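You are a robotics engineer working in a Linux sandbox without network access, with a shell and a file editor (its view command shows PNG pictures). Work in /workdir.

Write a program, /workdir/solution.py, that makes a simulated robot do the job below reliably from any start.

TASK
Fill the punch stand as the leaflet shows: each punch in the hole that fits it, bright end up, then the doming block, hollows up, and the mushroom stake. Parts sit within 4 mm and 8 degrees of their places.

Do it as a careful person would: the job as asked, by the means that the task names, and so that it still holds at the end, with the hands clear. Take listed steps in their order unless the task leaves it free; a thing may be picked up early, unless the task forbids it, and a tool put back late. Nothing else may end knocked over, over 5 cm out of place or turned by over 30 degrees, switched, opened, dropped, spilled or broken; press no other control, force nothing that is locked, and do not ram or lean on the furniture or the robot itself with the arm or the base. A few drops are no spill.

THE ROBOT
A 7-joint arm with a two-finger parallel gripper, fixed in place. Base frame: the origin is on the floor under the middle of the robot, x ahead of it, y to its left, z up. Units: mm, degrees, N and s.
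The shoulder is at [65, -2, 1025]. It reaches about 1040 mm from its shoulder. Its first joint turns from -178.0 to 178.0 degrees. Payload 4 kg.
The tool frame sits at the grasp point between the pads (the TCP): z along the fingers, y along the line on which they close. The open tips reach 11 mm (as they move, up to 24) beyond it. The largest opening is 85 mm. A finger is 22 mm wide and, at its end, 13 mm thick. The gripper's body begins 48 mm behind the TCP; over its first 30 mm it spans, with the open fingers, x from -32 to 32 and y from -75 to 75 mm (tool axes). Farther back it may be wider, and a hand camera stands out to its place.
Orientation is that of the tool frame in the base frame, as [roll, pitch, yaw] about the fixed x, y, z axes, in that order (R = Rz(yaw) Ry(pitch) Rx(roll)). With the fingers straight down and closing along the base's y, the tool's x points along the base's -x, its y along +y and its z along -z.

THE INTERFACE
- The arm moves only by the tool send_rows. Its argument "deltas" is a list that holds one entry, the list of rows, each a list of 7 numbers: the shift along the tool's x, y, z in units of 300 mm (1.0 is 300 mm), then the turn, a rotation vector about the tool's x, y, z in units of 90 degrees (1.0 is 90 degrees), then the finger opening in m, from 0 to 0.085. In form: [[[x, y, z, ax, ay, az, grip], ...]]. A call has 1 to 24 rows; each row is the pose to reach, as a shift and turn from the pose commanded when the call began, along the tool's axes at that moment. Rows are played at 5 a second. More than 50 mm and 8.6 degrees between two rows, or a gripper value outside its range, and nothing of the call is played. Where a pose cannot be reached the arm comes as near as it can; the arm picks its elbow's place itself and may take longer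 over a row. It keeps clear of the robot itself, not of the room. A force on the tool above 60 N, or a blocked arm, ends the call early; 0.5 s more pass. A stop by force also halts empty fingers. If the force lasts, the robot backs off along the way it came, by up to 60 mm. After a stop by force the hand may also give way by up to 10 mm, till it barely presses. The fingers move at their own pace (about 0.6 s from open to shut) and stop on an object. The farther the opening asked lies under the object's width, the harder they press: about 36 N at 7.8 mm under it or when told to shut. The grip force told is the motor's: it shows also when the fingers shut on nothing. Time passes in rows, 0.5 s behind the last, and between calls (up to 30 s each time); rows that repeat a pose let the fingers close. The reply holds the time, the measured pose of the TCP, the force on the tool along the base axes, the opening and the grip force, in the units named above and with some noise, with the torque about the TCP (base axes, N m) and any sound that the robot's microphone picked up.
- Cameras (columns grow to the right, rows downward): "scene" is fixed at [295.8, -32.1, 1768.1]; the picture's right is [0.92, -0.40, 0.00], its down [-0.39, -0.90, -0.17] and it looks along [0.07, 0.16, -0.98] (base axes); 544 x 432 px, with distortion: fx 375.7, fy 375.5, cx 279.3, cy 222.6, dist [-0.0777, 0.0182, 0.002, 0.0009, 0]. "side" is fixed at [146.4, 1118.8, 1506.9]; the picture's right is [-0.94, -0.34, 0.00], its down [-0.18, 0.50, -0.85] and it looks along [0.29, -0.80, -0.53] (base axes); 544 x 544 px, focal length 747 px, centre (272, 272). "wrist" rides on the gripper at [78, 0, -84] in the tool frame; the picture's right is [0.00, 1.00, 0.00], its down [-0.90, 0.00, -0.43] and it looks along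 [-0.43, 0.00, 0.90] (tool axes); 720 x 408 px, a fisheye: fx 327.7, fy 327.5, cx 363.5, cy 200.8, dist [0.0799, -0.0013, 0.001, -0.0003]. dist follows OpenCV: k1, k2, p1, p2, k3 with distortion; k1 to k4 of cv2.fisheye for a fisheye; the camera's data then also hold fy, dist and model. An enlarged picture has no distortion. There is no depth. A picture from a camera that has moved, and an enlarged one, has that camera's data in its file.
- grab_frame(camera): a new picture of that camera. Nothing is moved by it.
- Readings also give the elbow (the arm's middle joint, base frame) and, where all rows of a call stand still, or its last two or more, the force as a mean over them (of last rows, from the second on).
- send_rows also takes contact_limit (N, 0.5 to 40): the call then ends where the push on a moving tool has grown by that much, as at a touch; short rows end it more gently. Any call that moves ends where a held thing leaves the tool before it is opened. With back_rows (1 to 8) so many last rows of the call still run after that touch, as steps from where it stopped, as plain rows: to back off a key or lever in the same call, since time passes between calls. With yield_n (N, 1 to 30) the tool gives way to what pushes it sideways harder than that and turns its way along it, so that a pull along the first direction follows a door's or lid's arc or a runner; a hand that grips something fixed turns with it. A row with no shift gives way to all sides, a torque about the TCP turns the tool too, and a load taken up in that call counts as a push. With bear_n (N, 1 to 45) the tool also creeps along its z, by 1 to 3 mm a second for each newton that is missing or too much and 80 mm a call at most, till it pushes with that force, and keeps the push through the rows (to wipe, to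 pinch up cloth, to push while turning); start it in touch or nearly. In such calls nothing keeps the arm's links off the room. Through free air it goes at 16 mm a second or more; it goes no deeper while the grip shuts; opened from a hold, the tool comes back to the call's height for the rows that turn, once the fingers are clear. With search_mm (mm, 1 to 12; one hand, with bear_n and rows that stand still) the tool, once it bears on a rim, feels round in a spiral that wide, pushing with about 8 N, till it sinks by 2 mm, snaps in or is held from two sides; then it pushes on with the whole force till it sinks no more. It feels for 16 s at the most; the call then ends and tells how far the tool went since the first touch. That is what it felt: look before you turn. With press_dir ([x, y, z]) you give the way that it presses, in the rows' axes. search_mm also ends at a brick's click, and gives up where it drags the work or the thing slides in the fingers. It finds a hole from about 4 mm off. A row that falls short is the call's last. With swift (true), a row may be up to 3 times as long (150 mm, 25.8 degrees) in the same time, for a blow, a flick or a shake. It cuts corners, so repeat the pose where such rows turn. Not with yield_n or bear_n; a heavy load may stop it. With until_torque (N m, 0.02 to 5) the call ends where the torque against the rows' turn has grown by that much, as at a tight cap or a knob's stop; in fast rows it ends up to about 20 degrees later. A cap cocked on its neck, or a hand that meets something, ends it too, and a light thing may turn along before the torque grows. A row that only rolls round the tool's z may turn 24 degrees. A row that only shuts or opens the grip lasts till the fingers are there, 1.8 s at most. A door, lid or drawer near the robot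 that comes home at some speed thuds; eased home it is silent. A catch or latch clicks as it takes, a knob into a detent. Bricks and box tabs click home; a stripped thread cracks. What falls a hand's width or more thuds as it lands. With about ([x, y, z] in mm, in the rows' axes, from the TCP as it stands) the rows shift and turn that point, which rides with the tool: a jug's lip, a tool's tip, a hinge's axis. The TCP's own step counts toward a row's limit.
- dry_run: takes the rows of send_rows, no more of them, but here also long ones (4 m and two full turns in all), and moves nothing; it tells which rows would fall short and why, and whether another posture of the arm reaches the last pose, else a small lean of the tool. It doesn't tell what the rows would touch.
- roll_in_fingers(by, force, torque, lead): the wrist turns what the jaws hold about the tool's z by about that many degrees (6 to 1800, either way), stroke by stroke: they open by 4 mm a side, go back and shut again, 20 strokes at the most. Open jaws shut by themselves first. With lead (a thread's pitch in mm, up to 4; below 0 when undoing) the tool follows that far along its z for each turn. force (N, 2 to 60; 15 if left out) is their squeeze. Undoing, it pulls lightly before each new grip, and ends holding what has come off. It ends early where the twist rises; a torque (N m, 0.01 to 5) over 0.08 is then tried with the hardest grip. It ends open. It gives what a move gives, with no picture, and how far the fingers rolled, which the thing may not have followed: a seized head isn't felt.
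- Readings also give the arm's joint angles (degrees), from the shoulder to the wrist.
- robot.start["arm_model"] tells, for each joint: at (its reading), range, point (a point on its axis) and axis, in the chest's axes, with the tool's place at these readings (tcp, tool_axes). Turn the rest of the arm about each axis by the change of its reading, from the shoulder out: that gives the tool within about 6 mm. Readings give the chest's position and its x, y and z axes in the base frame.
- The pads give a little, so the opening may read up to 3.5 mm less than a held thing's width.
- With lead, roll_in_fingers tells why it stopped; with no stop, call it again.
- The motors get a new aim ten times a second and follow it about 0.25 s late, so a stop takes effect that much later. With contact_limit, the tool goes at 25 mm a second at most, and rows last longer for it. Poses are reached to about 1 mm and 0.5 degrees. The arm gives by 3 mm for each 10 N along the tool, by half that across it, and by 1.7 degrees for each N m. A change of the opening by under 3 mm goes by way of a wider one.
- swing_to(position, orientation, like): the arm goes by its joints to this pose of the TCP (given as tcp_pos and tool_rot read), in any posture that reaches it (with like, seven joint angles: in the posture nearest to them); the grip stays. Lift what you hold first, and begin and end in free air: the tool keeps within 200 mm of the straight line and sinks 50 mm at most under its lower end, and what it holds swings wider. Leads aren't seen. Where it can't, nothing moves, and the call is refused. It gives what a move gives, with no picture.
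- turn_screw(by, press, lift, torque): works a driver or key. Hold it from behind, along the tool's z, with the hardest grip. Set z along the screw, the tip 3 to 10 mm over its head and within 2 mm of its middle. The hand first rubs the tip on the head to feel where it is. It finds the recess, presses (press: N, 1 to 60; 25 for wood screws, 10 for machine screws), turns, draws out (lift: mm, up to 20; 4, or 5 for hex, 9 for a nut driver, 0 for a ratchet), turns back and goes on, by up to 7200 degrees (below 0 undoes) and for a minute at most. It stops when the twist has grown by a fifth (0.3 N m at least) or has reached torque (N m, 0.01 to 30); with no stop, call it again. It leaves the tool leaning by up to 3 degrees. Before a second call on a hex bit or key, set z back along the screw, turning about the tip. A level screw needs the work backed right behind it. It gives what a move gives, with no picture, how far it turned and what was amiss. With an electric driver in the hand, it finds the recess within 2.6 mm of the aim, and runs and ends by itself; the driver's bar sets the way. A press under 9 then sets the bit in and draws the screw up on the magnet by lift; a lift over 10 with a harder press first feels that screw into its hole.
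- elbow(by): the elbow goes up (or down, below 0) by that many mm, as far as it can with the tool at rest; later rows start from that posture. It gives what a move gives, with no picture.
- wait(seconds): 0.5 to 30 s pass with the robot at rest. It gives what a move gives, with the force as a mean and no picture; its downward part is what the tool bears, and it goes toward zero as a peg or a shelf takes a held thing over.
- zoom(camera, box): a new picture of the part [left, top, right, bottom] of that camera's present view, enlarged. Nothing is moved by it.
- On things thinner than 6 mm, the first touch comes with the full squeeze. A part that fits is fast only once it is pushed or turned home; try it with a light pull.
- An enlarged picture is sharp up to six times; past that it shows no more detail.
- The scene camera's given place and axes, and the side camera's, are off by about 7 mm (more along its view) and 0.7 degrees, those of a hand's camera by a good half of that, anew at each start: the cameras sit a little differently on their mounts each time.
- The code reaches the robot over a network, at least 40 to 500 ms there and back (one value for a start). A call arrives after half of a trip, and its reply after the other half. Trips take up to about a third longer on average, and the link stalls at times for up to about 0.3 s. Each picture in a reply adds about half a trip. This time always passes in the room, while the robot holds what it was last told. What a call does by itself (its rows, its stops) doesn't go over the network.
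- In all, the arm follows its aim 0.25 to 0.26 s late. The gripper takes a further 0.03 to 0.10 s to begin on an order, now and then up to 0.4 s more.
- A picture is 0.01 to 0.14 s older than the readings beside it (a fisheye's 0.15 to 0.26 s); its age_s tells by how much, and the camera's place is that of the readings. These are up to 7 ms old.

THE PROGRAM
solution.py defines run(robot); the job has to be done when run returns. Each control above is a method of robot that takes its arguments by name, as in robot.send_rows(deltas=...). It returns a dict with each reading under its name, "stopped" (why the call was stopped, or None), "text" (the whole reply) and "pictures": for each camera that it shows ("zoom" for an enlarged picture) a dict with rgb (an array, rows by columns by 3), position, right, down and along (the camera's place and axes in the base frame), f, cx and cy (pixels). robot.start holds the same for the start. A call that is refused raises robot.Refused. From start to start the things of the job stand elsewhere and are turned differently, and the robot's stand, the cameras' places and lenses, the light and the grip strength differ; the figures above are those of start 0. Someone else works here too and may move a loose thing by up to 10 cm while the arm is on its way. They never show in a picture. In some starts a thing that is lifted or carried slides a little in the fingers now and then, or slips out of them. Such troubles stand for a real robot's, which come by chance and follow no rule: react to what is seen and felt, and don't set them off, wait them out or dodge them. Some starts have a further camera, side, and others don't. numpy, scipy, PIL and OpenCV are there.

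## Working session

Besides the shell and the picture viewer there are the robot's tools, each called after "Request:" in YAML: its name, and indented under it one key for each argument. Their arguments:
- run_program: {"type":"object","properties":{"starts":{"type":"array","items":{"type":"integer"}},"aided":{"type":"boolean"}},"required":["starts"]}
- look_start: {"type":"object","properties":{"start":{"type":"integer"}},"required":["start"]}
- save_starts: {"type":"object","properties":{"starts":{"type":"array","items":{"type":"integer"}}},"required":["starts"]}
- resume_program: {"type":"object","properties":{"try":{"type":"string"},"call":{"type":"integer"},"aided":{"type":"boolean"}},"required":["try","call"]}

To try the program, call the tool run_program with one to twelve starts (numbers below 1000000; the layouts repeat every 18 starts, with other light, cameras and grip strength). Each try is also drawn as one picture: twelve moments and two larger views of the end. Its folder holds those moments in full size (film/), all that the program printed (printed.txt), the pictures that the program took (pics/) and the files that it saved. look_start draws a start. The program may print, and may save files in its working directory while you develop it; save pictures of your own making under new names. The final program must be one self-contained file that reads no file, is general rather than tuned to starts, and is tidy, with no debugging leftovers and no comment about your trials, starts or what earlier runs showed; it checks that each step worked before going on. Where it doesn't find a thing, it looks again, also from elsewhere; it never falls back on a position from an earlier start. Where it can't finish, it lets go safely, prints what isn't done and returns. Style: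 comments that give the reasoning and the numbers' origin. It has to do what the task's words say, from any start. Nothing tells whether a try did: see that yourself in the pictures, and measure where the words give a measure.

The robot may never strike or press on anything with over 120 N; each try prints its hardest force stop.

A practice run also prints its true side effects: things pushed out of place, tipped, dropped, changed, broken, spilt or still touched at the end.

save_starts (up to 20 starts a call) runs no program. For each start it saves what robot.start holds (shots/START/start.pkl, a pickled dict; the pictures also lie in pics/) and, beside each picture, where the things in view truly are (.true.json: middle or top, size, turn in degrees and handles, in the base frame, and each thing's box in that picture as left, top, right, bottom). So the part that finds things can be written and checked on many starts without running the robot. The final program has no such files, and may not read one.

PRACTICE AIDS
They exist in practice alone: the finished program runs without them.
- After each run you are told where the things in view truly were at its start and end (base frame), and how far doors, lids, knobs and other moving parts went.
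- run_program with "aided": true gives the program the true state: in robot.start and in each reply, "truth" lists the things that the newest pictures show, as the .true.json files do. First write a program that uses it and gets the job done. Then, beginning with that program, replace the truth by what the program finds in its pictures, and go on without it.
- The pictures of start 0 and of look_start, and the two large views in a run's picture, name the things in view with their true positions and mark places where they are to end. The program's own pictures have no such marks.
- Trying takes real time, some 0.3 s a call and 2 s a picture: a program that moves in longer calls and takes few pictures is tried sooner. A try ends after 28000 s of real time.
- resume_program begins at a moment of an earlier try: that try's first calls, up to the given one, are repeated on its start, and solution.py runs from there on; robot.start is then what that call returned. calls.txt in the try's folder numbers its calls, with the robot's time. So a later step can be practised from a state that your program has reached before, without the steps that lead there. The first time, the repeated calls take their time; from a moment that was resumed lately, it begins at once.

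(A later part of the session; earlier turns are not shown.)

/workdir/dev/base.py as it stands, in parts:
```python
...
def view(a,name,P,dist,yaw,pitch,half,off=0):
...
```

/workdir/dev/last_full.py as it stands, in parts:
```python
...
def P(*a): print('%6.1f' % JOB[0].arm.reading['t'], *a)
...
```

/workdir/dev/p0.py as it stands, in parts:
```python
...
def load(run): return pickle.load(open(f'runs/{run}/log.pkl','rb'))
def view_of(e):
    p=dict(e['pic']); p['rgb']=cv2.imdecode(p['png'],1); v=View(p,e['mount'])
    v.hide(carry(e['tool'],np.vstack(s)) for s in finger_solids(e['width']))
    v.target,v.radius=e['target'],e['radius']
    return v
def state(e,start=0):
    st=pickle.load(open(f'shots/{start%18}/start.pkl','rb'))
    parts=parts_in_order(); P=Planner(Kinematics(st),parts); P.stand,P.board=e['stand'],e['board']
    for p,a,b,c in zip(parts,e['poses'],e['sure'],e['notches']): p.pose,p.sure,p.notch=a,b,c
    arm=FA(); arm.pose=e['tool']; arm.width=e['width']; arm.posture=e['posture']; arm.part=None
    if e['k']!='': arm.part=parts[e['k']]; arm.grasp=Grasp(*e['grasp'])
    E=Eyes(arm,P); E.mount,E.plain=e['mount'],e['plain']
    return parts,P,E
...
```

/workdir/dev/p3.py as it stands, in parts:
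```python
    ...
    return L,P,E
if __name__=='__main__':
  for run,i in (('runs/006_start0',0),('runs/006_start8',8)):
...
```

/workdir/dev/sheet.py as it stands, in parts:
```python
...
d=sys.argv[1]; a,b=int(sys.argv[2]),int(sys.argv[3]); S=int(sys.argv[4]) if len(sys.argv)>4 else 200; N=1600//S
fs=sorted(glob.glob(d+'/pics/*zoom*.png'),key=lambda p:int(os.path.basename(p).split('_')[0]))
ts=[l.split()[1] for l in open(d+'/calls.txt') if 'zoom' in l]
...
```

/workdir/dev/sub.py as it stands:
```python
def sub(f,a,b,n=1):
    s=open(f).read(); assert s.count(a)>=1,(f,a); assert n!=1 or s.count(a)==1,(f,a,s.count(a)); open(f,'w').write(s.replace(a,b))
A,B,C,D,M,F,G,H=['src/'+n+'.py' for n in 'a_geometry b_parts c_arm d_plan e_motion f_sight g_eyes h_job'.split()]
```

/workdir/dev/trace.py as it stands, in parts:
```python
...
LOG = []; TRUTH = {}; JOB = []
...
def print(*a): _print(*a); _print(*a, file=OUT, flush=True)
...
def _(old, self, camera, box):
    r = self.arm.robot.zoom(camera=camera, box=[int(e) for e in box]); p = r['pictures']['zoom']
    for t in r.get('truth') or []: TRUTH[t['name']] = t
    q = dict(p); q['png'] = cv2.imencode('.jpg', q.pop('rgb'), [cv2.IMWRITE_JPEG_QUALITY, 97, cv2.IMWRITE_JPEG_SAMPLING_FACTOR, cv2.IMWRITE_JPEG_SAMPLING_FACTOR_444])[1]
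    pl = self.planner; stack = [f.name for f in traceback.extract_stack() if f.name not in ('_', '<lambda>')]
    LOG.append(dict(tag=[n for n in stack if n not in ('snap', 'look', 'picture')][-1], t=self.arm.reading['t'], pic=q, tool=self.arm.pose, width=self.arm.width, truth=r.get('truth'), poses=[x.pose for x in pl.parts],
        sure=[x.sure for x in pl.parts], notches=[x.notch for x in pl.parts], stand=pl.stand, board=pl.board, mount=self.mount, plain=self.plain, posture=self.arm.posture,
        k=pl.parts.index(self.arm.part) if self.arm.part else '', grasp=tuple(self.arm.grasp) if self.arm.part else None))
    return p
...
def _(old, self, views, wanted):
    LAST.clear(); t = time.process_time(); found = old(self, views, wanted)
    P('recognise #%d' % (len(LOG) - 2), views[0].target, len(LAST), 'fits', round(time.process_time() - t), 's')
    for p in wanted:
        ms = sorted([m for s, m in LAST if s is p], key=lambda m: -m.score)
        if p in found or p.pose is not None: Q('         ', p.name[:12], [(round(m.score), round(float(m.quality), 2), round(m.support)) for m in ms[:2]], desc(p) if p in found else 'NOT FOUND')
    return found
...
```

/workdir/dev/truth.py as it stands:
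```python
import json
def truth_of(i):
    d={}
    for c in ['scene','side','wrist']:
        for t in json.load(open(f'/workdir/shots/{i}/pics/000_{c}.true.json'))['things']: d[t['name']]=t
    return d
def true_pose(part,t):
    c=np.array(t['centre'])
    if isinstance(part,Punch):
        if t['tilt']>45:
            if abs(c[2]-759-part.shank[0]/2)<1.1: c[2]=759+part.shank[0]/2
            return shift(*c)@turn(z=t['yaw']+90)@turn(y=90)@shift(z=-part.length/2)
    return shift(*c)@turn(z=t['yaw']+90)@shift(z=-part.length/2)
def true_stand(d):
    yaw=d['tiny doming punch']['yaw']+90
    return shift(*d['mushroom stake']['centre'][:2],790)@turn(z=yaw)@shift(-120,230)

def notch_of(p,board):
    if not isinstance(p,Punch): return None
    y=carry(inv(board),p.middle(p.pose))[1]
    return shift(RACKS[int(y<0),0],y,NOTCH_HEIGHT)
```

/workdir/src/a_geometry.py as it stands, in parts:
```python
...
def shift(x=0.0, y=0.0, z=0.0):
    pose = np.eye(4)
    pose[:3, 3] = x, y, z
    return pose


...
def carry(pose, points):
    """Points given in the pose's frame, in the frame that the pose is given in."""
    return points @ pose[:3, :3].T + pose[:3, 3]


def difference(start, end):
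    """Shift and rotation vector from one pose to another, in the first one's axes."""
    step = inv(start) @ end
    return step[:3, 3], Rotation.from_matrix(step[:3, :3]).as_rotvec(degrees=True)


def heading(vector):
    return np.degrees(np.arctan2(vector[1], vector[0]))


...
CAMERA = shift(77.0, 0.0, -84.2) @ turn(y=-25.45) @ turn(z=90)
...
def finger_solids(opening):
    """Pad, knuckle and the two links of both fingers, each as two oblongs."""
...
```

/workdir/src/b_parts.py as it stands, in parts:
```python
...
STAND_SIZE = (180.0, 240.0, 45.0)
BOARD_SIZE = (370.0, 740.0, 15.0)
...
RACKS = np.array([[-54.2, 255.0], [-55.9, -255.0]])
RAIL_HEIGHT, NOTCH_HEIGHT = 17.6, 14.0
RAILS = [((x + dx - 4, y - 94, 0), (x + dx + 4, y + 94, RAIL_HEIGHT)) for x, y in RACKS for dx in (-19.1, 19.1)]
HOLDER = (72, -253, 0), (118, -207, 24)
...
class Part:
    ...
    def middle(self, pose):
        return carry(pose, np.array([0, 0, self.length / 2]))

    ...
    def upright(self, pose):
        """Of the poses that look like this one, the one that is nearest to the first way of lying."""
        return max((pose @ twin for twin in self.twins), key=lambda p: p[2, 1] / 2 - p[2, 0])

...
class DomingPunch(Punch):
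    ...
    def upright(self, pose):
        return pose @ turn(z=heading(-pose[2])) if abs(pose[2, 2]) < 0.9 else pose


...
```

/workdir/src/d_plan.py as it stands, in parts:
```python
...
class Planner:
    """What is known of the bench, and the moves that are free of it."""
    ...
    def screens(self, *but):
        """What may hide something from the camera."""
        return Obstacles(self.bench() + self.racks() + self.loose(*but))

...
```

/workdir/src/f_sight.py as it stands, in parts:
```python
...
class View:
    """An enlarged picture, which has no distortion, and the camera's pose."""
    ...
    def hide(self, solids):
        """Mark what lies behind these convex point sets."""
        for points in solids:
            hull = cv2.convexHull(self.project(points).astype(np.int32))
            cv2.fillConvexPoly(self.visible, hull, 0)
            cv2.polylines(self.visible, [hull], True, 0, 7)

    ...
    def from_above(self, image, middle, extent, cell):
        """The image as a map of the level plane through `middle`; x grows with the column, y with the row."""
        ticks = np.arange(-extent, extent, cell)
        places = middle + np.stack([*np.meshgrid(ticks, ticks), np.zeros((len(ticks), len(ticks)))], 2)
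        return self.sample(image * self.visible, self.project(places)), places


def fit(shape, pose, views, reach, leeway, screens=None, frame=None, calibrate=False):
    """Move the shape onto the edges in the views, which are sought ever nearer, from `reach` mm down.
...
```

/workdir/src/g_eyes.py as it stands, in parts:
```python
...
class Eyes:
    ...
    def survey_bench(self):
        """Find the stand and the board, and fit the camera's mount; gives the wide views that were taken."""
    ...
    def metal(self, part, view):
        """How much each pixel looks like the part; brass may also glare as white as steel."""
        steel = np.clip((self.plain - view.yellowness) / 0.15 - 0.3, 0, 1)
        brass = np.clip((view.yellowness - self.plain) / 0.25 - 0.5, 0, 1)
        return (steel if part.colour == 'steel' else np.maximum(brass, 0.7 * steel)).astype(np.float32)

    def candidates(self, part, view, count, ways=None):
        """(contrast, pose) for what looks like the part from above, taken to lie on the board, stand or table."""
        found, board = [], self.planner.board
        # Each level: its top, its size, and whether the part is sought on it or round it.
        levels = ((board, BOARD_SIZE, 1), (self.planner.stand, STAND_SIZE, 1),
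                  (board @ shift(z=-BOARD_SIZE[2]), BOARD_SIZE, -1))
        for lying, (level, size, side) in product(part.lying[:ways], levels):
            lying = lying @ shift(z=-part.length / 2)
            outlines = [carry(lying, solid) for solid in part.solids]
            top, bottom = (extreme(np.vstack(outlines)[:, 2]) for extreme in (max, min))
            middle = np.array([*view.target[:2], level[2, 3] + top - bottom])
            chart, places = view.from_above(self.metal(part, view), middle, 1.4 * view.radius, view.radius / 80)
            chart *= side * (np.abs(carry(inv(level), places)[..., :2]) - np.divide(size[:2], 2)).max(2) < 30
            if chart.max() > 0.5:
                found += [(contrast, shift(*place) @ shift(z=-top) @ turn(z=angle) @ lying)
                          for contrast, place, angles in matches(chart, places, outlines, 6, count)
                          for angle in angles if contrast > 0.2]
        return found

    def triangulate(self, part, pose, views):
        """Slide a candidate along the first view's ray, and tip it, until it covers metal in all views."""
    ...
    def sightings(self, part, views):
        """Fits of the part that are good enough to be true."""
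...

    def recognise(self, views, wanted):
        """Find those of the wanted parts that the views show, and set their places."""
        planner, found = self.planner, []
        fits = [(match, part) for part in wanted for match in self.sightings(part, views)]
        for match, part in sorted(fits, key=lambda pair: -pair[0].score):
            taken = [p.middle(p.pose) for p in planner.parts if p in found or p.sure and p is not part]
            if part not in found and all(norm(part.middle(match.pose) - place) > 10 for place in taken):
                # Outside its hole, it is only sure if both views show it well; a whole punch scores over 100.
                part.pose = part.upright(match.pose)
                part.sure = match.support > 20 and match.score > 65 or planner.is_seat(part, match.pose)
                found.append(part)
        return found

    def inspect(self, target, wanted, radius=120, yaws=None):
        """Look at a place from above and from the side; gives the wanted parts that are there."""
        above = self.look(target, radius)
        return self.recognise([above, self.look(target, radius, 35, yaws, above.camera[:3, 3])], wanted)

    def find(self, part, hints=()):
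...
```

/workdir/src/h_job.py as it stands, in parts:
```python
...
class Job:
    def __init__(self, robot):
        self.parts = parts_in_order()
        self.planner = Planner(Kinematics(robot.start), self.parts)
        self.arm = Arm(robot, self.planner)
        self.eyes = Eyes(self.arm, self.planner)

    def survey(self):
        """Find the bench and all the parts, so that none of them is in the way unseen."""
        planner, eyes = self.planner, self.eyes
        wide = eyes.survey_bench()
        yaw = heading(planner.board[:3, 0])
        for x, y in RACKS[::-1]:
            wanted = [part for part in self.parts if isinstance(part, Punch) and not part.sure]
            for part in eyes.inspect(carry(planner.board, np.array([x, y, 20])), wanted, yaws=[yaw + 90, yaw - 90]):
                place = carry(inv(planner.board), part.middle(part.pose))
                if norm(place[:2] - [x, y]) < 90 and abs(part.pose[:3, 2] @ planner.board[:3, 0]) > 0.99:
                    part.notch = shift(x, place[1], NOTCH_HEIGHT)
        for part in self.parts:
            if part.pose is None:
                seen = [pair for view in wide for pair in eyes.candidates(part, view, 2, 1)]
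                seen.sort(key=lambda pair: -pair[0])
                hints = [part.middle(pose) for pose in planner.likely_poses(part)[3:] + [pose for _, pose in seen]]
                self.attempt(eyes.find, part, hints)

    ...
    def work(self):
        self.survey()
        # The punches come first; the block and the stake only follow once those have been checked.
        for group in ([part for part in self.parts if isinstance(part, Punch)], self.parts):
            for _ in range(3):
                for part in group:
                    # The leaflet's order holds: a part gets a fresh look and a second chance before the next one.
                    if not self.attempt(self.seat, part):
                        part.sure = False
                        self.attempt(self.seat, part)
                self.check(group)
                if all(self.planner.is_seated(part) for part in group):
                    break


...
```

View /tmp/sheet.png

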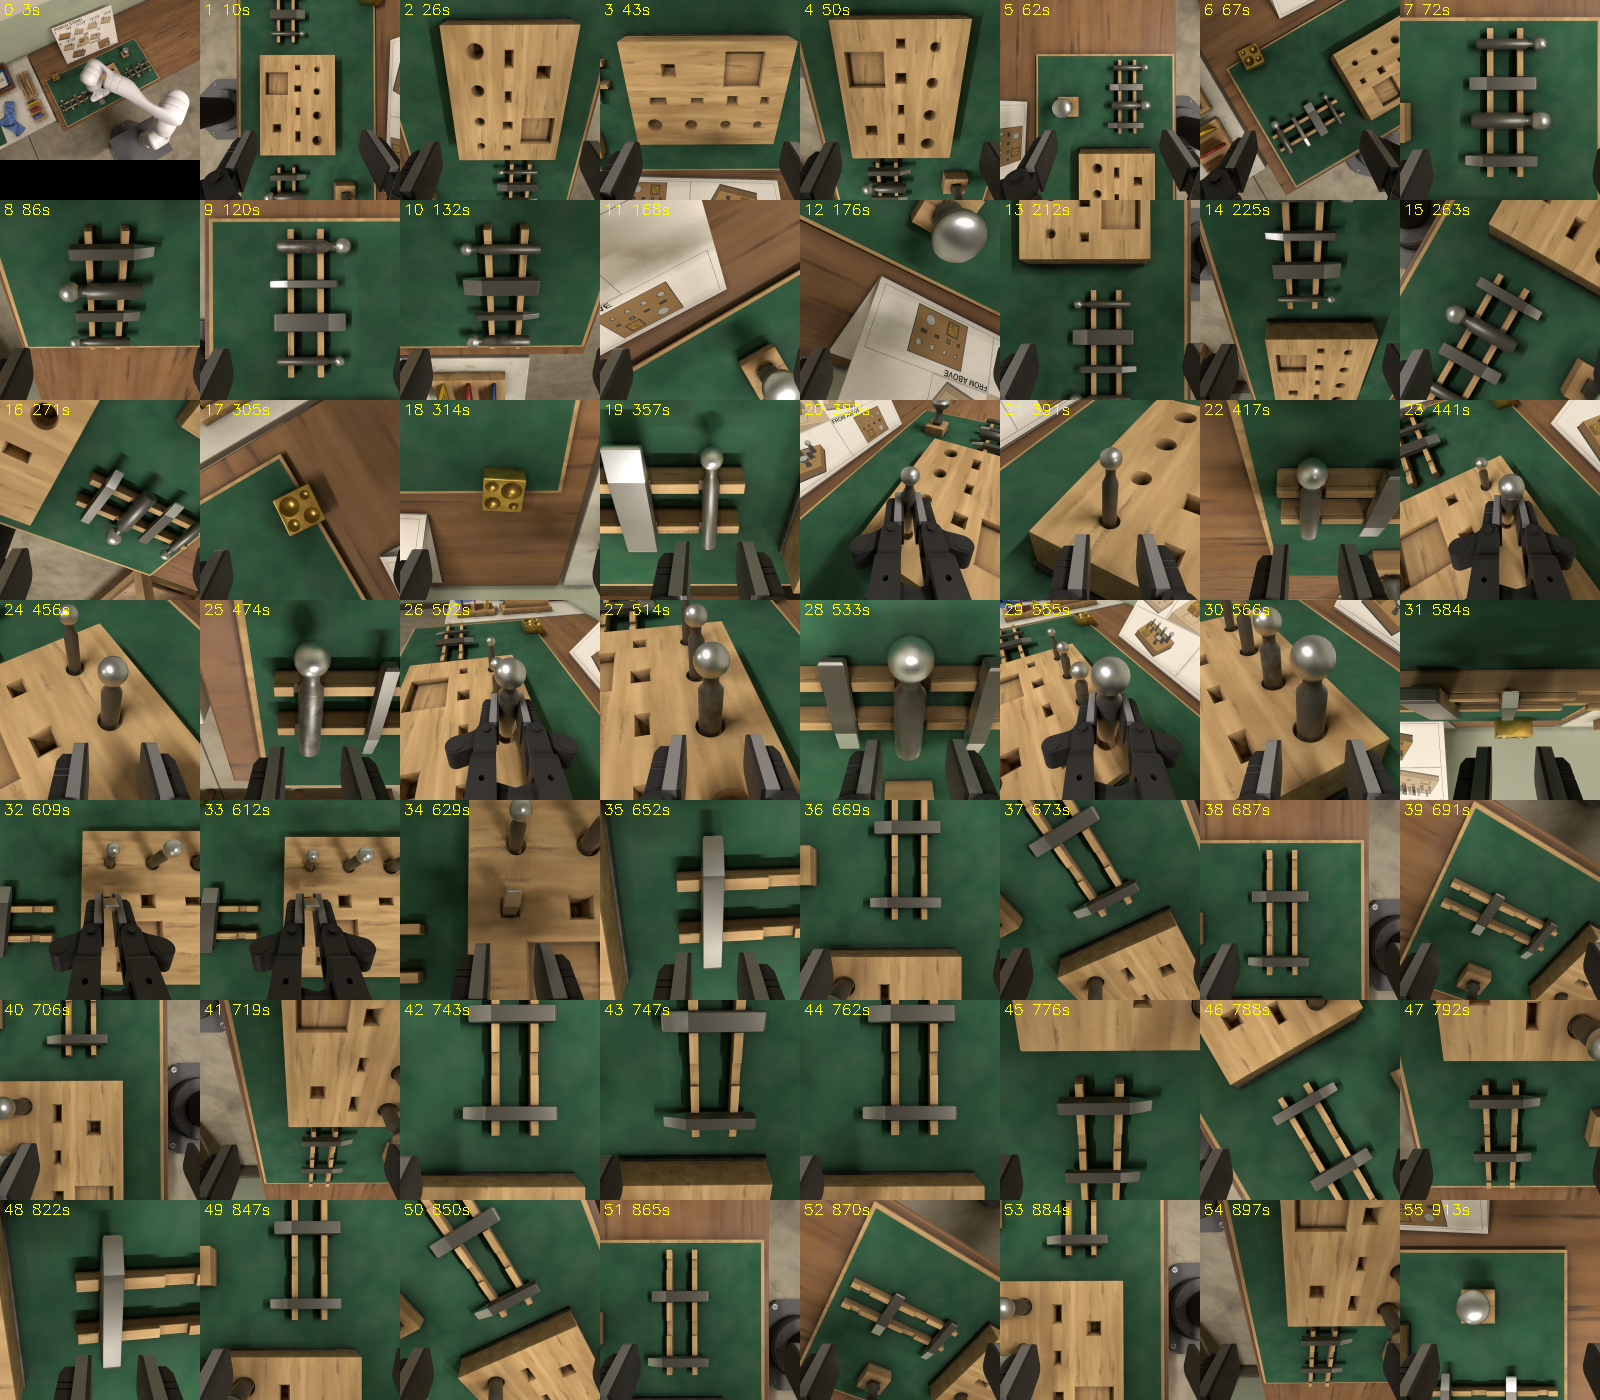

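```bash
cd /workdir && export OMP_NUM_THREADS=1 OPENBLAS_NUM_THREADS=1 && cat dev/p0.py && cat > dev/s1.py <<'E'
# replay the survey of a try from its pictures
import sys,glob,os,json,pickle,time
exec(''.join(open(f).read() for f in sorted(glob.glob('src/*.py'))))
np.set_printoptions(precision=1,suppress=True,linewidth=190)
def replay(d):
    n=int(d.split('start')[1]); st=pickle.load(open(f'shots/{n%18}/start.pkl','rb'))
    class Rb: start=st
    job=Job(Rb); fs=sorted(glob.glob(d+'/pics/*zoom*.png'),key=lambda p:int(os.path.basename(p).split('_')[0]))
    def pic():
        f=fs.pop(0); p=json.load(open(f[:-3]+'json')); p['rgb']=cv2.imread(f)[:,:,::-1].copy(); return p
    def look(target,radius,*a,**k):
        v=View(pic(),job.eyes.mount); tool=v.told@inv(CAMERA); v.hide(carry(tool,np.vstack(s)) for s in finger_solids(85)); v.target,v.radius=target,radius; return v
    job.eyes.picture=lambda *a: pic(); job.eyes.look=look
    job.wide=job.eyes.survey_bench(); job.fs=fs
    return job
if __name__=='__main__':
  for d in sys.argv[1:]:
    job=replay(d); P=job.planner; print(d,'stand',P.stand[:3,3],*difference(np.eye(4),job.eyes.mount))
    for x,y in RACKS[::-1]:
        t=carry(P.board,np.array([x,y,20])); vs=[job.eyes.look(t,120) for _ in (0,1)]
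        for p in job.parts[:8]:
            ms=sorted(job.eyes.sightings(p,vs),key=lambda m:-m.score); seen=[]
            for m in ms:
                c=carry(inv(P.board),p.middle(m.pose))
                if any(norm(c-s)<6 for s in seen): continue
                seen.append(c); u=p.upright(m.pose)
                print('  ',int(y),p.name[:8],round(m.score),round(m.quality,2),round(m.support),c,'ax',(P.board[:3,:3].T@u[:3,2]).round(2),'up',u[2,:2].round(2))
E
python3 dev/s1.py runs/013_start73150
```

```text
import pickle,time,sys,json,glob
for f in sorted(glob.glob('src/[a-h]_*.py')): exec(compile(open(f).read(),f,'exec'))
exec(open('dev/truth.py').read())
sys.path.insert(0,'dev'); from mont import mont
np.set_printoptions(precision=1,suppress=True,linewidth=170)
class FA: pass
def load(run): return pickle.load(open(f'runs/{run}/log.pkl','rb'))
def view_of(e):
    p=dict(e['pic']); p['rgb']=cv2.imdecode(p['png'],1); v=View(p,e['mount'])
    v.hide(carry(e['tool'],np.vstack(s)) for s in finger_solids(e['width']))
    v.target,v.radius=e['target'],e['radius']
    return v
def state(e,start=0):
    st=pickle.load(open(f'shots/{start%18}/start.pkl','rb'))
    parts=parts_in_order(); P=Planner(Kinematics(st),parts); P.stand,P.board=e['stand'],e['board']
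    for p,a,b,c in zip(parts,e['poses'],e['sure'],e['notches']): p.pose,p.sure,p.notch=a,b,c
    arm=FA(); arm.pose=e['tool']; arm.width=e['width']; arm.posture=e['posture']; arm.part=None
    if e['k']!='': arm.part=parts[e['k']]; arm.grasp=Grasp(*e['grasp'])
    E=Eyes(arm,P); E.mount,E.plain=e['mount'],e['plain']
    return parts,P,E
def draw(v,items,reach=0.55):
    im=np.ascontiguousarray(v.image[...,::-1].clip(0,255).astype(np.uint8))
    for shape,pose,*b in items:
        local,_,off,s=v.measure(shape,pose,reach,b[0] if b else None)
        for p,x in zip(v.project(carry(v.camera,local)),s):
            cv2.circle(im,(int(p[0]*16),int(p[1]*16)),24,(0,int(255*x),int(255*(1-x))),-1,cv2.LINE_AA,4)
    return im
runs/013_start73150 stand [526.6  52.5 789.9] [-6.8 -3.6 -3.6] [0.  0.1 0.2]
   -255 small do 126 0.87 114 [ -64.3 -328.3   20.4] ax [-1.  0.  0.] up [-1. -0.]
   -255 big domi 139 0.83 130 [ -63.6 -232.7   23.9] ax [-1.  0. -0.] up [-1.  0.]
   -255 slim pla 217 0.94 129 [ -53.2 -279.    17.4] ax [ 1. -0.  0.] up [-1.  0.]
   -255 broad pl 156 0.76 117 [ -50.  -182.6   20.3] ax [ 1. -0.  0.] up [-0.1  1. ]
   255 tiny dom 118 0.86 108 [-48.2 181.3  18.8] ax [ 1. -0. -0.] up [-1. -0.]
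   255 tiny dom 50 0.7 21 [-181.6  245.6    4.8] ax [ 0. -1.  0.] up [-1.  0.]
   255 medium d 131 0.85 122 [-43.5 325.1  21.6] ax [ 1. -0.  0.] up [-1. -0.]
   255 broad pl 253 0.93 142 [-49.2 230.3  18.7] ax [ 1. -0. -0.] up [-1.  -0.1]
```

```bash
cd /workdir && export OMP_NUM_THREADS=1 OPENBLAS_NUM_THREADS=1 && cat > dev/s2.py <<'E'
import sys; sys.argv=sys.argv[:1]
exec(open('dev/s1.py').read())
job=replay('runs/013_start73150'); P=job.planner; E=job.eyes; print('plain',E.plain); ims=[]
for (x,y),k in zip(RACKS[::-1],(5,4)):
    t=carry(P.board,np.array([x,y,20])); vs=[E.look(t,120) for _ in (0,1)]; p=job.parts[k]; scr=P.screens(p)
    for v in vs: ims+= [cv2.resize(v.image[...,::-1].astype(np.uint8),(400,400)), cv2.resize(cv2.cvtColor((E.metal(p,v)*255).astype(np.uint8),cv2.COLOR_GRAY2BGR),(400,400))]
    for c,pose in E.candidates(p,vs[0],3):
        out=[]
        for g in (pose,E.triangulate(p,pose,vs)):
            m=fit(p,g,vs,4,(5,5,5,6,6,9),scr); out+=[round(m.score),round(m.quality,2),carry(inv(P.board),p.middle(m.pose))]
        print(p.name,round(c,2),carry(inv(P.board),p.middle(pose)),round(heading(pose[:3,2])),*out)
cv2.imwrite('/tmp/a.png',np.vstack([np.hstack(ims[:4]),np.hstack(ims[4:])]))
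E
python3 dev/s2.py
```

```text
plain 0.3901362
wide liner 0.73 [ -51.1 -178.5    6.7] 180 34 0.53 [ -51.9 -178.5    4.7] -21 0.35 [ -50.  -184.8   29.3]
wide liner 0.73 [ -51.1 -178.5    6.7] 0 54 0.55 [ -49.  -178.5    4.8] 69 0.56 [ -49.9 -183.7   24.9]
wide liner 0.67 [ -65.1 -330.     6.8] 0 30 0.48 [ -63.4 -331.4    7.2] 30 0.47 [ -63.9 -329.5   16.8]
wide liner 0.67 [ -65.1 -330.     6.8] 180 24 0.47 [ -63.8 -331.8    7. ] 55 0.54 [ -64.7 -329.6   16. ]
wide liner 0.56 [ -54.5 -280.5    6.8] 0 63 0.56 [ -54.3 -279.8    6.6] 17 0.44 [ -51.4 -276.    59. ]
wide liner 0.56 [ -54.5 -280.5    6.8] 180 56 0.59 [ -54.5 -279.7    7.4] 32 0.48 [ -53. -276.   59.]
wide liner 0.38 [-137.3 -376.3   -8.2] 180 -60 0.11 [-140.4 -377.1  -11.4] -76 0.13 [-130.5 -370.1   -6. ]
wide liner 0.38 [-137.3 -376.3   -8.2] 0 -71 0.05 [-138.2 -376.3  -10.8] -53 0.11 [-137.5 -370.     4.7]
wide liner 0.27 [-113.3 -376.3   -8.2] 0 -82 0.06 [-116.2 -377.3  -11.8] -51 0.13 [-117.2 -374.4  -10. ]
wide liner 0.27 [-113.3 -376.3   -8.2] 180 -77 0.04 [-113.  -376.6  -12.1] -71 0.11 [-106.8 -369.8   -9.2]
wide liner 0.26 [-161.3 -376.2   -8.2] 180 -43 0.04 [-161.8 -377.   -11.5] -82 0.09 [-138.8 -358.4   46.2]
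wide liner 0.26 [-161.3 -376.2   -8.2] 0 -51 0.04 [-163.9 -375.8  -11.1] -65 0.06 [-153.7 -371.5    4.9]
wide liner 0.68 [ -42.1 -178.6    6.7] 0 -12 0.36 [ -40.7 -177.5    5.1] -27 0.33 [ -41.5 -183.9   25.8]
wide liner 0.68 [ -42.1 -178.6    6.7] 180 -25 0.32 [ -41.7 -178.4    4.3] -46 0.29 [ -43.8 -184.9   29.5]
wide liner 0.67 [ -66.1 -178.5    6.7] 180 -4 0.39 [ -62.7 -178.2    4.6] -18 0.36 [ -64.1 -184.9   29.6]
wide liner 0.67 [ -66.1 -178.5    6.7] 0 -5 0.38 [ -63.  -178.1    4.6] -44 0.29 [ -63.9 -184.9   29.6]
wide liner 0.64 [ -65.1 -330.     6.8] 180 13 0.43 [ -63.9 -331.4    7.2] 55 0.54 [ -64.8 -329.3   16.2]
wide liner 0.64 [ -65.1 -330.     6.8] 0 6 0.42 [ -63.1 -331.5    7.1] 11 0.43 [ -63.4 -329.2   16.5]
wide liner 0.36 [-137.3 -376.3   -8.2] 0 -58 0.05 [-138.7 -375.1  -10.7] -119 0.07 [-120.  -359.7   40.2]
wide liner 0.36 [-137.3 -376.3   -8.2] 180 -55 0.11 [-140.  -375.7  -10.6] -75 0.12 [-130.2 -370.8   -5.4]
wide liner 0.3 [-161.3 -376.2   -8.2] 180 -41 0.04 [-162.5 -376.9  -11.4] -72 0.1 [-140.4 -357.9   46.7]
wide liner 0.3 [-161.3 -376.2   -8.2] 0 -47 0.05 [-162.2 -376.   -11.3] -88 0.08 [-144.  -363.9   32.4]
wide liner 0.29 [-113.3 -376.3   -8.2] 0 -70 0.08 [-117.1 -375.2  -10.2] -51 0.14 [-117.4 -374.   -10.5]
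wide liner 0.29 [-113.3 -376.3   -8.2] 180 -48 0.11 [-116.7 -374.4  -14.1] -83 0.07 [-121.1 -376.5  -10.2]
narrow liner 0.82 [-184.7  244.9    4.2] -90 -22 0.29 [-185.7  256.2    5.4] -47 0.18 [-163.7  248.    54.7]
narrow liner 0.82 [-184.7  244.9    4.2] 90 -29 0.19 [-185.3  243.8    4.1] -22 0.3 [-171.6  251.9   37.7]
narrow liner 0.76 [-184.6  268.9    4.2] -90 3 0.41 [-186.6  275.2    6.6] -22 0.32 [-166.1  268.3   47.9]
narrow liner 0.76 [-184.6  268.9    4.2] 90 -29 0.26 [-185.   265.1    9.9] -47 0.19 [-173.   268.8   33. ]
narrow liner 0.74 [-184.6  292.9    4.1] -90 -44 0.2 [-183.7  295.2   10.7] 11 0.44 [-165.1  286.5   47.5]
narrow liner 0.74 [-184.6  292.9    4.1] 90 -33 0.26 [-183.7  290.7    8.7] -42 0.22 [-171.2  288.7   37.3]
narrow liner 0.76 [-190.7  243.4  -10.8] -90 -26 0.12 [-192.3  245.3  -10. ] -10 0.36 [-166.6  246.6   47.6]
narrow liner 0.76 [-190.7  243.4  -10.8] 90 -22 0.18 [-193.   246.1  -10.5] -14 0.33 [-172.2  247.4   36.8]
narrow liner 0.74 [-190.6  267.4  -10.8] -90 -28 0.16 [-193.   268.    -9.5] -43 0.21 [-169.3  269.5   42.4]
narrow liner 0.74 [-190.6  267.4  -10.8] 90 -22 0.23 [-197.1  267.8  -10.4] -45 0.2 [-172.   266.    34.8]
narrow liner 0.73 [-190.6  291.4  -10.9] -90 -58 0.03 [-191.5  293.1  -11.2] -31 0.3 [-166.4  284.7   47.1]
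narrow liner 0.73 [-190.6  291.4  -10.9] 90 -55 0.02 [-191.2  290.1  -12.2] -43 0.21 [-170.4  286.5   39.7]
narrow liner 0.76 [-184.8  235.9    4.2] -90 -34 0.23 [-179.5  240.    14.4] -5 0.38 [-165.6  236.9   50.1]
narrow liner 0.76 [-184.8  235.9    4.2] 90 -27 0.13 [-185.3  231.4    2.8] -17 0.29 [-169.8  240.7   44.1]
narrow liner 0.72 [-184.7  259.9    4.2] 90 -31 0.27 [-184.3  258.6    5.2] -24 0.31 [-166.9  259.7   46.7]
narrow liner 0.72 [-184.7  259.9    4.2] -90 -7 0.36 [-185.7  261.1    6.3] -37 0.22 [-167.9  257.9   46.8]
narrow liner 0.7 [-184.6  283.9    4.1] 90 -22 0.3 [-184.9  280.     7.4] -40 0.21 [-171.4  280.7   38.5]
narrow liner 0.7 [-184.6  283.9    4.1] -90 -41 0.22 [-184.4  283.7    8.2] -29 0.27 [-174.7  283.9   31.9]
narrow liner 0.7 [-190.7  241.9  -10.8] 90 -25 0.16 [-197.1  244.    -7.7] -12 0.34 [-166.6  243.4   47.2]
narrow liner 0.7 [-190.7  241.9  -10.8] -90 -26 0.16 [-196.3  242.2   -8.6] -23 0.26 [-173.3  250.4   34.7]
narrow liner 0.69 [-190.6  268.9  -10.8] 90 -23 0.19 [-194.9  271.    -9. ] -23 0.31 [-166.9  268.2   46.5]
narrow liner 0.69 [-190.6  268.9  -10.8] -90 -43 0.06 [-190.4  269.7  -12.2] -15 0.35 [-166.7  272.1   46.8]
narrow liner 0.68 [-190.5  309.4  -10.9] 90 -41 0.11 [-190.3  309.   -13.5] -44 0.23 [-169.6  298.8   38.4]
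narrow liner 0.68 [-190.5  309.4  -10.9] -90 -52 0.07 [-190.   310.6  -10.1] -37 0.28 [-166.9  299.4   46.1]
```

View /tmp/a.png

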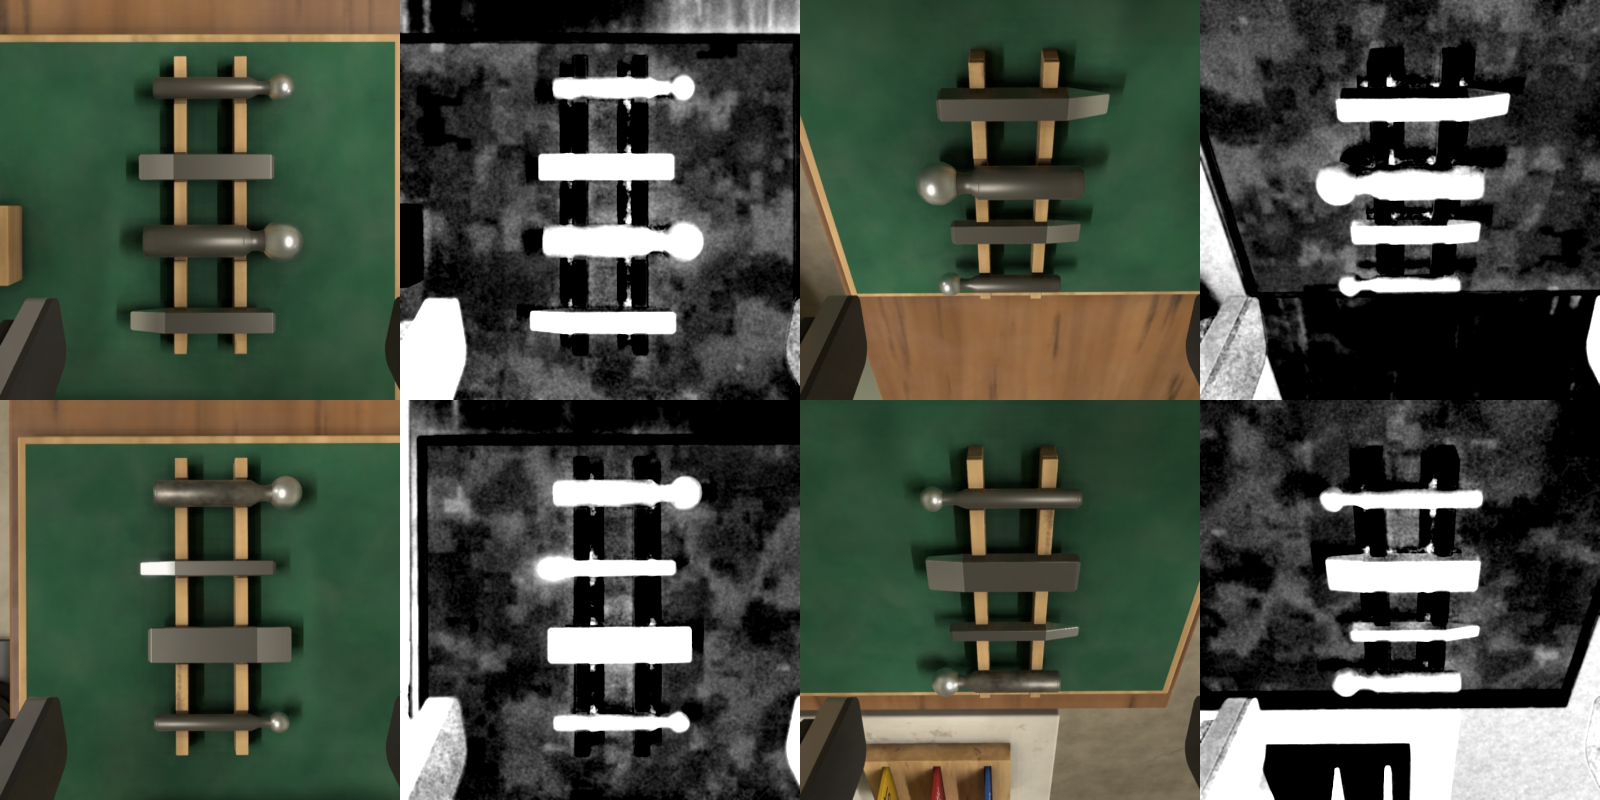

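```bash
cd /workdir && cat dev/r1.py; ls runs/*/log.pkl | wc -l; ls -d runs/0{08,09,10,11,12}_* | tr '\n' ' '
```

```text
# replay recognise calls
exec(open('dev/p0.py').read())
for run in sys.argv[1:]:
    L=load(run); i=0
    while i<len(L)-1:
        if L[i]['tag']!='inspect': i+=1; continue
        e=L[i+1]; parts,P,E=state(e); views=[view_of(L[i]),view_of(e)]; T={t['name']:t for x in (L[i],e) for t in x['truth']}
        wanted=[p for p in parts if not p.sure]
        if i<10: wanted=[p for p in wanted if isinstance(p,Punch)]
        if i>60 and "18" in run and not 150<i<175 and i%16>1: i+=2; continue
        got={}; old=E.sightings
        def sg(p,v): got[p]=old(p,v); return got[p]
        E.sightings=sg; t=time.time(); found=E.recognise(views,wanted)
        print(run,i,round(time.time()-t),'s')
        for p in wanted:
            ms=sorted(got[p],key=lambda m:-m.score); t=T.get(p.name)
            if p in found:
                rest=[m for m in ms if not any(p.is_near(m.pose@w,ms[0].pose,6,15) for w in p.twins)]
                print('   ',p.name[:10],round(ms[0].score),round(ms[0].quality,2),round(ms[0].support),'next',[(round(m.score),round(float(m.quality),2),difference(ms[0].pose,m.pose)[1].round()) for m in rest[:1]],p.sure,'seat' if P.is_seated(p) else '',(p.middle(p.pose)-t['centre'],round(heading(p.pose[:3,2])-90-t['yaw'])%360 if 45<t['tilt']<135 else 'tilt %d'%t['tilt']) if t else 'NOT IN VIEW')
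            elif t and norm(np.array(t['centre'][:2])-views[0].target[:2])<130: print('   ',p.name[:10],'MISSED',t['centre'],t['tilt'])
        i+=2
24
runs/008_start18 runs/008_start22 runs/009_start22 runs/010_start37 runs/010_start38 runs/010_start41 runs/010_start46 runs/010_start49 runs/010_start50 runs/011_start49 runs/011_start54 runs/011_start57 runs/011_start58 runs/011_start61 runs/011_start62 runs/012_start57 runs/012_start58 runs/012_start67 runs/012_start71 runs/012_start72 runs/012_start77 
```

```bash
cd /workdir && export OMP_NUM_THREADS=1 OPENBLAS_NUM_THREADS=1 && cp -r src bak/src_a && python3 - <<'E'
exec(open('dev/sub.py').read())
sub(B,"""RAIL_HEIGHT, NOTCH_HEIGHT = 17.6, 14.0
""","""RACK_SIZE = (100.0, 188.0)      # across the punches' length and along the rails
RAIL_HEIGHT, NOTCH_HEIGHT = 17.6, 14.0
""")
sub(G,'''        """(contrast, pose) for what looks like the part from above, taken to lie on the board, stand or table."""
        found, board = [], self.planner.board
        # Each level: its top, its size, and whether the part is sought on it or round it.
        levels = ((board, BOARD_SIZE, 1), (self.planner.stand, STAND_SIZE, 1),
                  (board @ shift(z=-BOARD_SIZE[2]), BOARD_SIZE, -1))
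''','''        """(contrast, pose) for what looks like the part from above, lying on the board, stand, table or a rack."""
        found, board = [], self.planner.board
        # Each level: its top, its size, and whether the part is sought on it or round it.
        levels = [(board, BOARD_SIZE, 1), (self.planner.stand, STAND_SIZE, 1),
                  (board @ shift(z=-BOARD_SIZE[2]), BOARD_SIZE, -1)]
        levels += [(board @ shift(x, y, NOTCH_HEIGHT), RACK_SIZE, 1) for x, y in RACKS if isinstance(part, Punch)]
        extent, cell = 1.4 * view.radius, view.radius / 80
        # Floor and paper are as grey as steel, but a disc of 70 fits into them, counting what is out of sight.
        disc = cv2.getStructuringElement(cv2.MORPH_ELLIPSE, (int(35 / cell) * 2 + 1,) * 2)
''')
sub(G,'''            chart, places = view.from_above(self.metal(part, view), middle, 1.4 * view.radius, view.radius / 80)
''','''            chart, places = view.from_above(self.metal(part, view), middle, extent, cell)
            unseen = 1 - view.from_above(1, middle, extent, cell)[0]
            chart -= np.minimum(chart, cv2.morphologyEx(chart + unseen, cv2.MORPH_OPEN, disc))
''')
sub(G,'''    def recognise(self, views, wanted):
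        """Find those of the wanted parts that the views show, and set their places."""
        planner, found = self.planner, []
        fits = [(match, part) for part in wanted for match in self.sightings(part, views)]
''','''    def recognise(self, pairs, wanted):
        """Find those of the wanted parts that the pairs of views show, and set their places; the best fits go first."""
        planner, found = self.planner, []
        fits = [(match, part) for views in pairs for part in wanted for match in self.sightings(part, views)]
''')
sub(G,'''    def inspect(self, target, wanted, radius=120, yaws=None):
        """Look at a place from above and from the side; gives the wanted parts that are there."""
        above = self.look(target, radius)
        return self.recognise([above, self.look(target, radius, 35, yaws, above.camera[:3, 3])], wanted)
''','''    def pair(self, target, radius, yaws=None):
        """Views of a place from above and from the side."""
        above = self.look(target, radius)
        return [above, self.look(target, radius, 35, yaws, above.camera[:3, 3])]

    def inspect(self, target, wanted, radius, yaws=None):
        """Look at a place; gives the wanted parts that are there."""
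        return self.recognise([self.pair(target, radius, yaws)], wanted)
''')
sub(H,'''        for x, y in RACKS[::-1]:
            wanted = [part for part in self.parts if isinstance(part, Punch) and not part.sure]
            for part in eyes.inspect(carry(planner.board, np.array([x, y, 20])), wanted, yaws=[yaw + 90, yaw - 90]):
                place = carry(inv(planner.board), part.middle(part.pose))
                if norm(place[:2] - [x, y]) < 90 and abs(part.pose[:3, 2] @ planner.board[:3, 0]) > 0.99:
                    part.notch = shift(x, place[1], NOTCH_HEIGHT)
''','''        # The punches are much alike, so both racks are seen before it is decided which one is which.
        pairs = [eyes.pair(carry(planner.board, np.array([x, y, 20])), 120, [yaw + 90, yaw - 90])
                 for x, y in RACKS[::-1]]
        for part, (x, y) in product(eyes.recognise(pairs, self.punches), RACKS):
            place = carry(inv(planner.board), part.middle(part.pose))
            if norm(place[:2] - [x, y]) < 90 and abs(part.pose[:3, 2] @ planner.board[:3, 0]) > 0.99:
                part.notch = shift(x, place[1], NOTCH_HEIGHT)
''')
sub(H,'''        self.planner = Planner(''','''        self.punches = [part for part in self.parts if isinstance(part, Punch)]
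        self.planner = Planner(''')
sub(H,'''([part for part in self.parts if isinstance(part, Punch)], self.parts)''','''(self.punches, self.parts)''')
s=open('dev/trace.py').read()
s=s.replace("(len(LOG) - 2), views[0].target","(len(LOG) - 2), views[-1][0].target").replace("('snap', 'look', 'picture')","('snap', 'look', 'picture', 'pair')")
open('dev/trace.py','w').write(s)
E
time python3 dev/s1.py runs/013_start73150 runs/013_start20004 runs/013_start31419 > /tmp/s1a.txt & python3 dev/s1.py runs/013_start47027 runs/013_start58206 runs/013_start69333 > /tmp/s1b.txt; wait; cat /tmp/s1a.txt /tmp/s1b.txt | cut -c1-75
```

```text
runs/013_start73150 stand [526.6  52.5 789.9] [-6.8 -3.6 -3.6] [0.  0.1 0.2
   -255 small do 127 0.87 115 [ -64.3 -328.3   20.5] ax [-1.  0.  0.] up [-
   -255 big domi 139 0.83 130 [ -63.6 -232.7   23.9] ax [-1.  0. -0.] up [-
   -255 wide lin 221 0.9 136 [ -50.4 -182.6   20.7] ax [ 1. -0.  0.] up [-1
   -255 wide lin 46 0.7 52 [  40.6 -357.8   -6.5] ax [-1.  0. -0.] up [-1. 
   -255 slim pla 215 0.93 129 [ -53.2 -279.    17.4] ax [ 1. -0.  0.] up [-
   -255 broad pl 152 0.75 116 [ -50.  -182.6   20.4] ax [ 1. -0.  0.] up [-
   255 tiny dom 123 0.87 113 [-48.2 181.3  18.8] ax [ 1. -0. -0.] up [-1. -
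   255 medium d 131 0.85 122 [-43.5 325.1  21.6] ax [ 1. -0.  0.] up [-1. -
   255 narrow l 184 0.92 115 [-56.6 278.6  18.3] ax [-1.  0. -0.] up [-1.  
   255 narrow l 105 0.7 84 [-34.8 278.7  18.1] ax [ 1. -0. -0.] up [0.1 1. 
   255 slim pla 114 0.73 89 [-56.5 279.1  16.2] ax [-1.  0. -0.] up [-0.2  
   255 broad pl 253 0.93 142 [-49.2 230.3  18.7] ax [ 1. -0. -0.] up [-1.  
runs/013_start20004 stand [527.  202.1 789.6] [ 0.8 -0.4 -5.7] [-0.2 -0.3 -
   -255 small do 125 0.85 118 [ -64.6 -327.9   21.2] ax [-1.  0. -0.] up [-
   -255 big domi 134 0.82 129 [ -63.9 -232.5   24.2] ax [-1.  0.  0.] up [-
   -255 wide lin 206 0.87 130 [ -50.7 -182.6   21. ] ax [ 1. -0.  0.] up [-
   -255 slim pla 216 0.93 127 [ -53.6 -278.8   17.8] ax [ 1. -0.  0.] up [-
   255 tiny dom 114 0.83 107 [-48. 182.  19.] ax [ 1. -0. -0.] up [-1. -0.]
   255 medium d 126 0.83 118 [-43.3 325.7  21.8] ax [ 1. -0.  0.] up [-1. -
   255 narrow l 185 0.92 117 [-56.3 279.4  18.4] ax [-1.  0.  0.] up [-1.  
   255 narrow l 106 0.71 85 [-34.4 279.4  18.3] ax [ 1. -0. -0.] up [0.1 1.
   255 narrow l 80 0.7 68 [-54.9 280.3   7.7] ax [-1.  0. -0.] up [-1.  0.]
   255 slim pla 112 0.72 81 [-56.1 279.8  16.6] ax [-1.  0. -0.] up [-0.2  
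   255 broad pl 249 0.93 142 [-49.  230.9  19. ] ax [ 1. -0. -0.] up [-1.  
runs/013_start31419 stand [477.1  52.5 789.8] [ 3.6  0.7 -4.8] [ 0.   0.2 -
   -255 small do 116 0.81 112 [ -64.7 -328.5   20.6] ax [-1.  0. -0.] up [-
   -255 big domi 131 0.81 127 [ -64.  -233.1   24.3] ax [-1.  0. -0.] up [-
   -255 wide lin 203 0.86 129 [ -50.8 -183.2   21.1] ax [ 1.  0. -0.] up [-
   -255 slim pla 225 0.94 134 [ -53.7 -279.3   18. ] ax [ 1. -0.  0.] up [-
   -255 slim pla 121 0.71 54 [ -52.8 -280.1    9.5] ax [ 1. -0. -0.] up [-1
   255 tiny dom 114 0.85 101 [-48.1 181.4  19.1] ax [ 1. -0. -0.] up [-1. -
   255 medium d 152 0.9 131 [-43.4 325.3  22. ] ax [ 1. -0. -0.] up [-1. -0
   255 narrow l 187 0.92 119 [-56.4 278.7  18.6] ax [-1.  0.  0.] up [-1.  
   255 slim pla 153 0.84 106 [-56.3 278.7  18.2] ax [-1.  0.  0.] up [0.1 1
   255 broad pl 242 0.91 138 [-49.1 230.5  18.6] ax [ 1. -0. -0.] up [-1.  
runs/013_start47027 stand [476.6 251.3 789.6] [ 2.   3.1 -4.6] [-0.  -0.  -
   -255 small do 123 0.84 112 [ -64.2 -327.7   21.4] ax [-1.  0. -0.] up [-
   -255 big domi 142 0.84 132 [ -63.5 -232.5   24.6] ax [-1.  0. -0.] up [-
   -255 narrow l 129 0.72 108 [ -48.4 -182.6   27.9] ax [ 1. -0.  0.] up [-
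   -255 wide lin 204 0.87 133 [ -50.4 -182.7   21. ] ax [ 1. -0. -0.] up [-
   -255 slim pla 219 0.94 128 [ -53.2 -278.6   18.4] ax [ 1. -0. -0.] up [-
   -255 broad pl 130 0.71 109 [ -50.5 -185.2   19.7] ax [ 1. -0.  0.] up [-
   255 tiny dom 122 0.86 111 [-48.2 182.1  19.5] ax [ 1. -0. -0.] up [-1.  
   255 medium d 118 0.81 112 [-43.5 326.   21.3] ax [ 1. -0.  0.] up [-1. -
   255 narrow l 181 0.91 115 [-56.5 279.5  18.2] ax [-1. -0.  0.] up [-1.  
   255 slim pla 115 0.73 87 [-56.2 279.9  17.1] ax [-1.  0. -0.] up [-0.3  
   255 slim pla 49 0.7 45 [-54.8 281.7   3.2] ax [-1.  0.  0.] up [-0.  1.]
   255 broad pl 252 0.93 140 [-49.2 231.2  18.7] ax [ 1. -0. -0.] up [-1.  
runs/013_start58206 stand [576.8 102.7 789.6] [-4.   1.5  6.5] [-0.1  0.2 -
   -255 small do 126 0.84 118 [ -64.5 -328.2   20.4] ax [-1.  0.  0.] up [-
   -255 big domi 135 0.82 129 [ -63.8 -232.6   24.2] ax [-1.  0.  0.] up [-
   -255 wide lin 206 0.87 127 [ -50.4 -182.6   21. ] ax [ 1. -0.  0.] up [-
   -255 slim pla 231 0.95 136 [ -53.3 -278.8   17.7] ax [ 1. -0. -0.] up [-
   255 tiny dom 114 0.83 109 [-48.4 181.8  19.7] ax [ 1. -0. -0.] up [-1.  
   255 medium d 144 0.87 130 [-43.6 325.4  22.2] ax [ 1. -0.  0.] up [-1.  
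   255 narrow l 183 0.92 116 [-56.5 278.8  19.2] ax [-1.  0. -0.] up [-1.  
   255 slim pla 136 0.8 98 [-56.4 279.1  18.5] ax [-1.  0. -0.] up [-0.2  1
   255 broad pl 239 0.89 137 [-49.3 230.6  19.8] ax [ 1. -0.  0.] up [-1.  
runs/013_start69333 stand [476.4 102.8 789.7] [ 1.3 -0.3  3. ] [ 0.2 -0.3 -
   -255 small do 128 0.85 121 [ -63.9 -328.4   21.2] ax [-1.  0. -0.] up [-
   -255 big domi 137 0.82 126 [ -63.3 -233.    24.9] ax [-1.  0.  0.] up [-
   -255 narrow l 116 0.71 97 [ -48.1 -182.9   27.6] ax [ 1.  0. -0.] up [-0
   -255 wide lin 207 0.87 132 [ -50.2 -183.2   21.7] ax [1. 0. 0.] up [-1. 
   -255 slim pla 224 0.93 135 [ -53.  -279.2   18.5] ax [ 1. -0. -0.] up [-
   -255 slim pla 130 0.73 59 [ -52.2 -279.9   10.4] ax [ 1. -0.  0.] up [-1
   255 tiny dom 129 0.89 117 [-48.1 181.9  18.8] ax [ 1. -0. -0.] up [-1.  
   255 medium d 143 0.89 122 [-43.5 325.8  21.5] ax [ 1. -0.  0.] up [-1.  
   255 narrow l 186 0.92 120 [-56.4 279.2  18.3] ax [-1.  0. -0.] up [-1.  
   255 narrow l 58 0.7 53 [-54.1 280.7   2.4] ax [-1.  0. -0.] up [-1.  0.]
   255 slim pla 144 0.81 97 [-56.3 279.6  17.3] ax [-1.  0. -0.] up [-0.2  
   255 broad pl 253 0.93 144 [-49.1 231.1  18.2] ax [ 1. -0.  0.] up [-1.  
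   255 broad pl 119 0.71 46 [-48.  230.2   9.7] ax [-1. -0. -0.] up [-1.  -
real	5m58.703s
user	5m54.956s
sys	0m0.906s
```

```bash
cd /workdir && export OMP_NUM_THREADS=1 OPENBLAS_NUM_THREADS=1 && cat > dev/r2.py <<'E'
# replay recognise calls, compactly; argv: source folder, runs
import sys
exec(open('dev/p0.py').read().replace("'src/",repr(sys.argv[1])[:-1]+'/'))
for run in sys.argv[2:]:
    L=load(run); i=11; n=0
    while i<len(L)-1:
        if L[i]['tag']!='inspect' or L[i+1]['tag']!='inspect' or not L[i].get('truth'): i+=1; continue
        e=L[i+1]; parts,P,E=state(e); T={t['name']:t for x in (L[i],e) for t in x['truth'] or []}
        wanted=[p for p in parts if not p.sure]; n+=1
        if len(wanted)<=3 and (n<14 or n%3==0):
            views=[view_of(L[i]),view_of(e)]
            found=E.recognise([views] if hasattr(E,'pair') else views,wanted)
            for p in wanted:
                t=T.get(p.name)
                if p in found: print(run,i,p.name[:10],'sure' if p.sure else 'unsure','ok' if t and norm(p.middle(p.pose)-t['centre'])<3 else 'WRONG',flush=True)
                elif t and norm(np.array(t['centre'][:2])-views[0].target[:2])<130: print(run,i,p.name[:10],'MISSED',flush=True)
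        i+=2
E
R=$(ls runs | grep -E '^01[012]_' | tr '\n' ' '); (timeout 560 python3 dev/r2.py bak/src_a $R > /tmp/r_old.txt 2>&1 &  timeout 560 python3 dev/r2.py src $R > /tmp/r_new.txt 2>&1; wait); wc -l /tmp/r_*.txt; diff /tmp/r_old.txt /tmp/r_new.txt; grep -v 'sure ok' /tmp/r_new.txt | head -30
```

```text
  40 /tmp/r_new.txt
  40 /tmp/r_old.txt
  80 total
010_start37 36 wide liner sure WRONG
010_start50 43 slim plani sure WRONG
```

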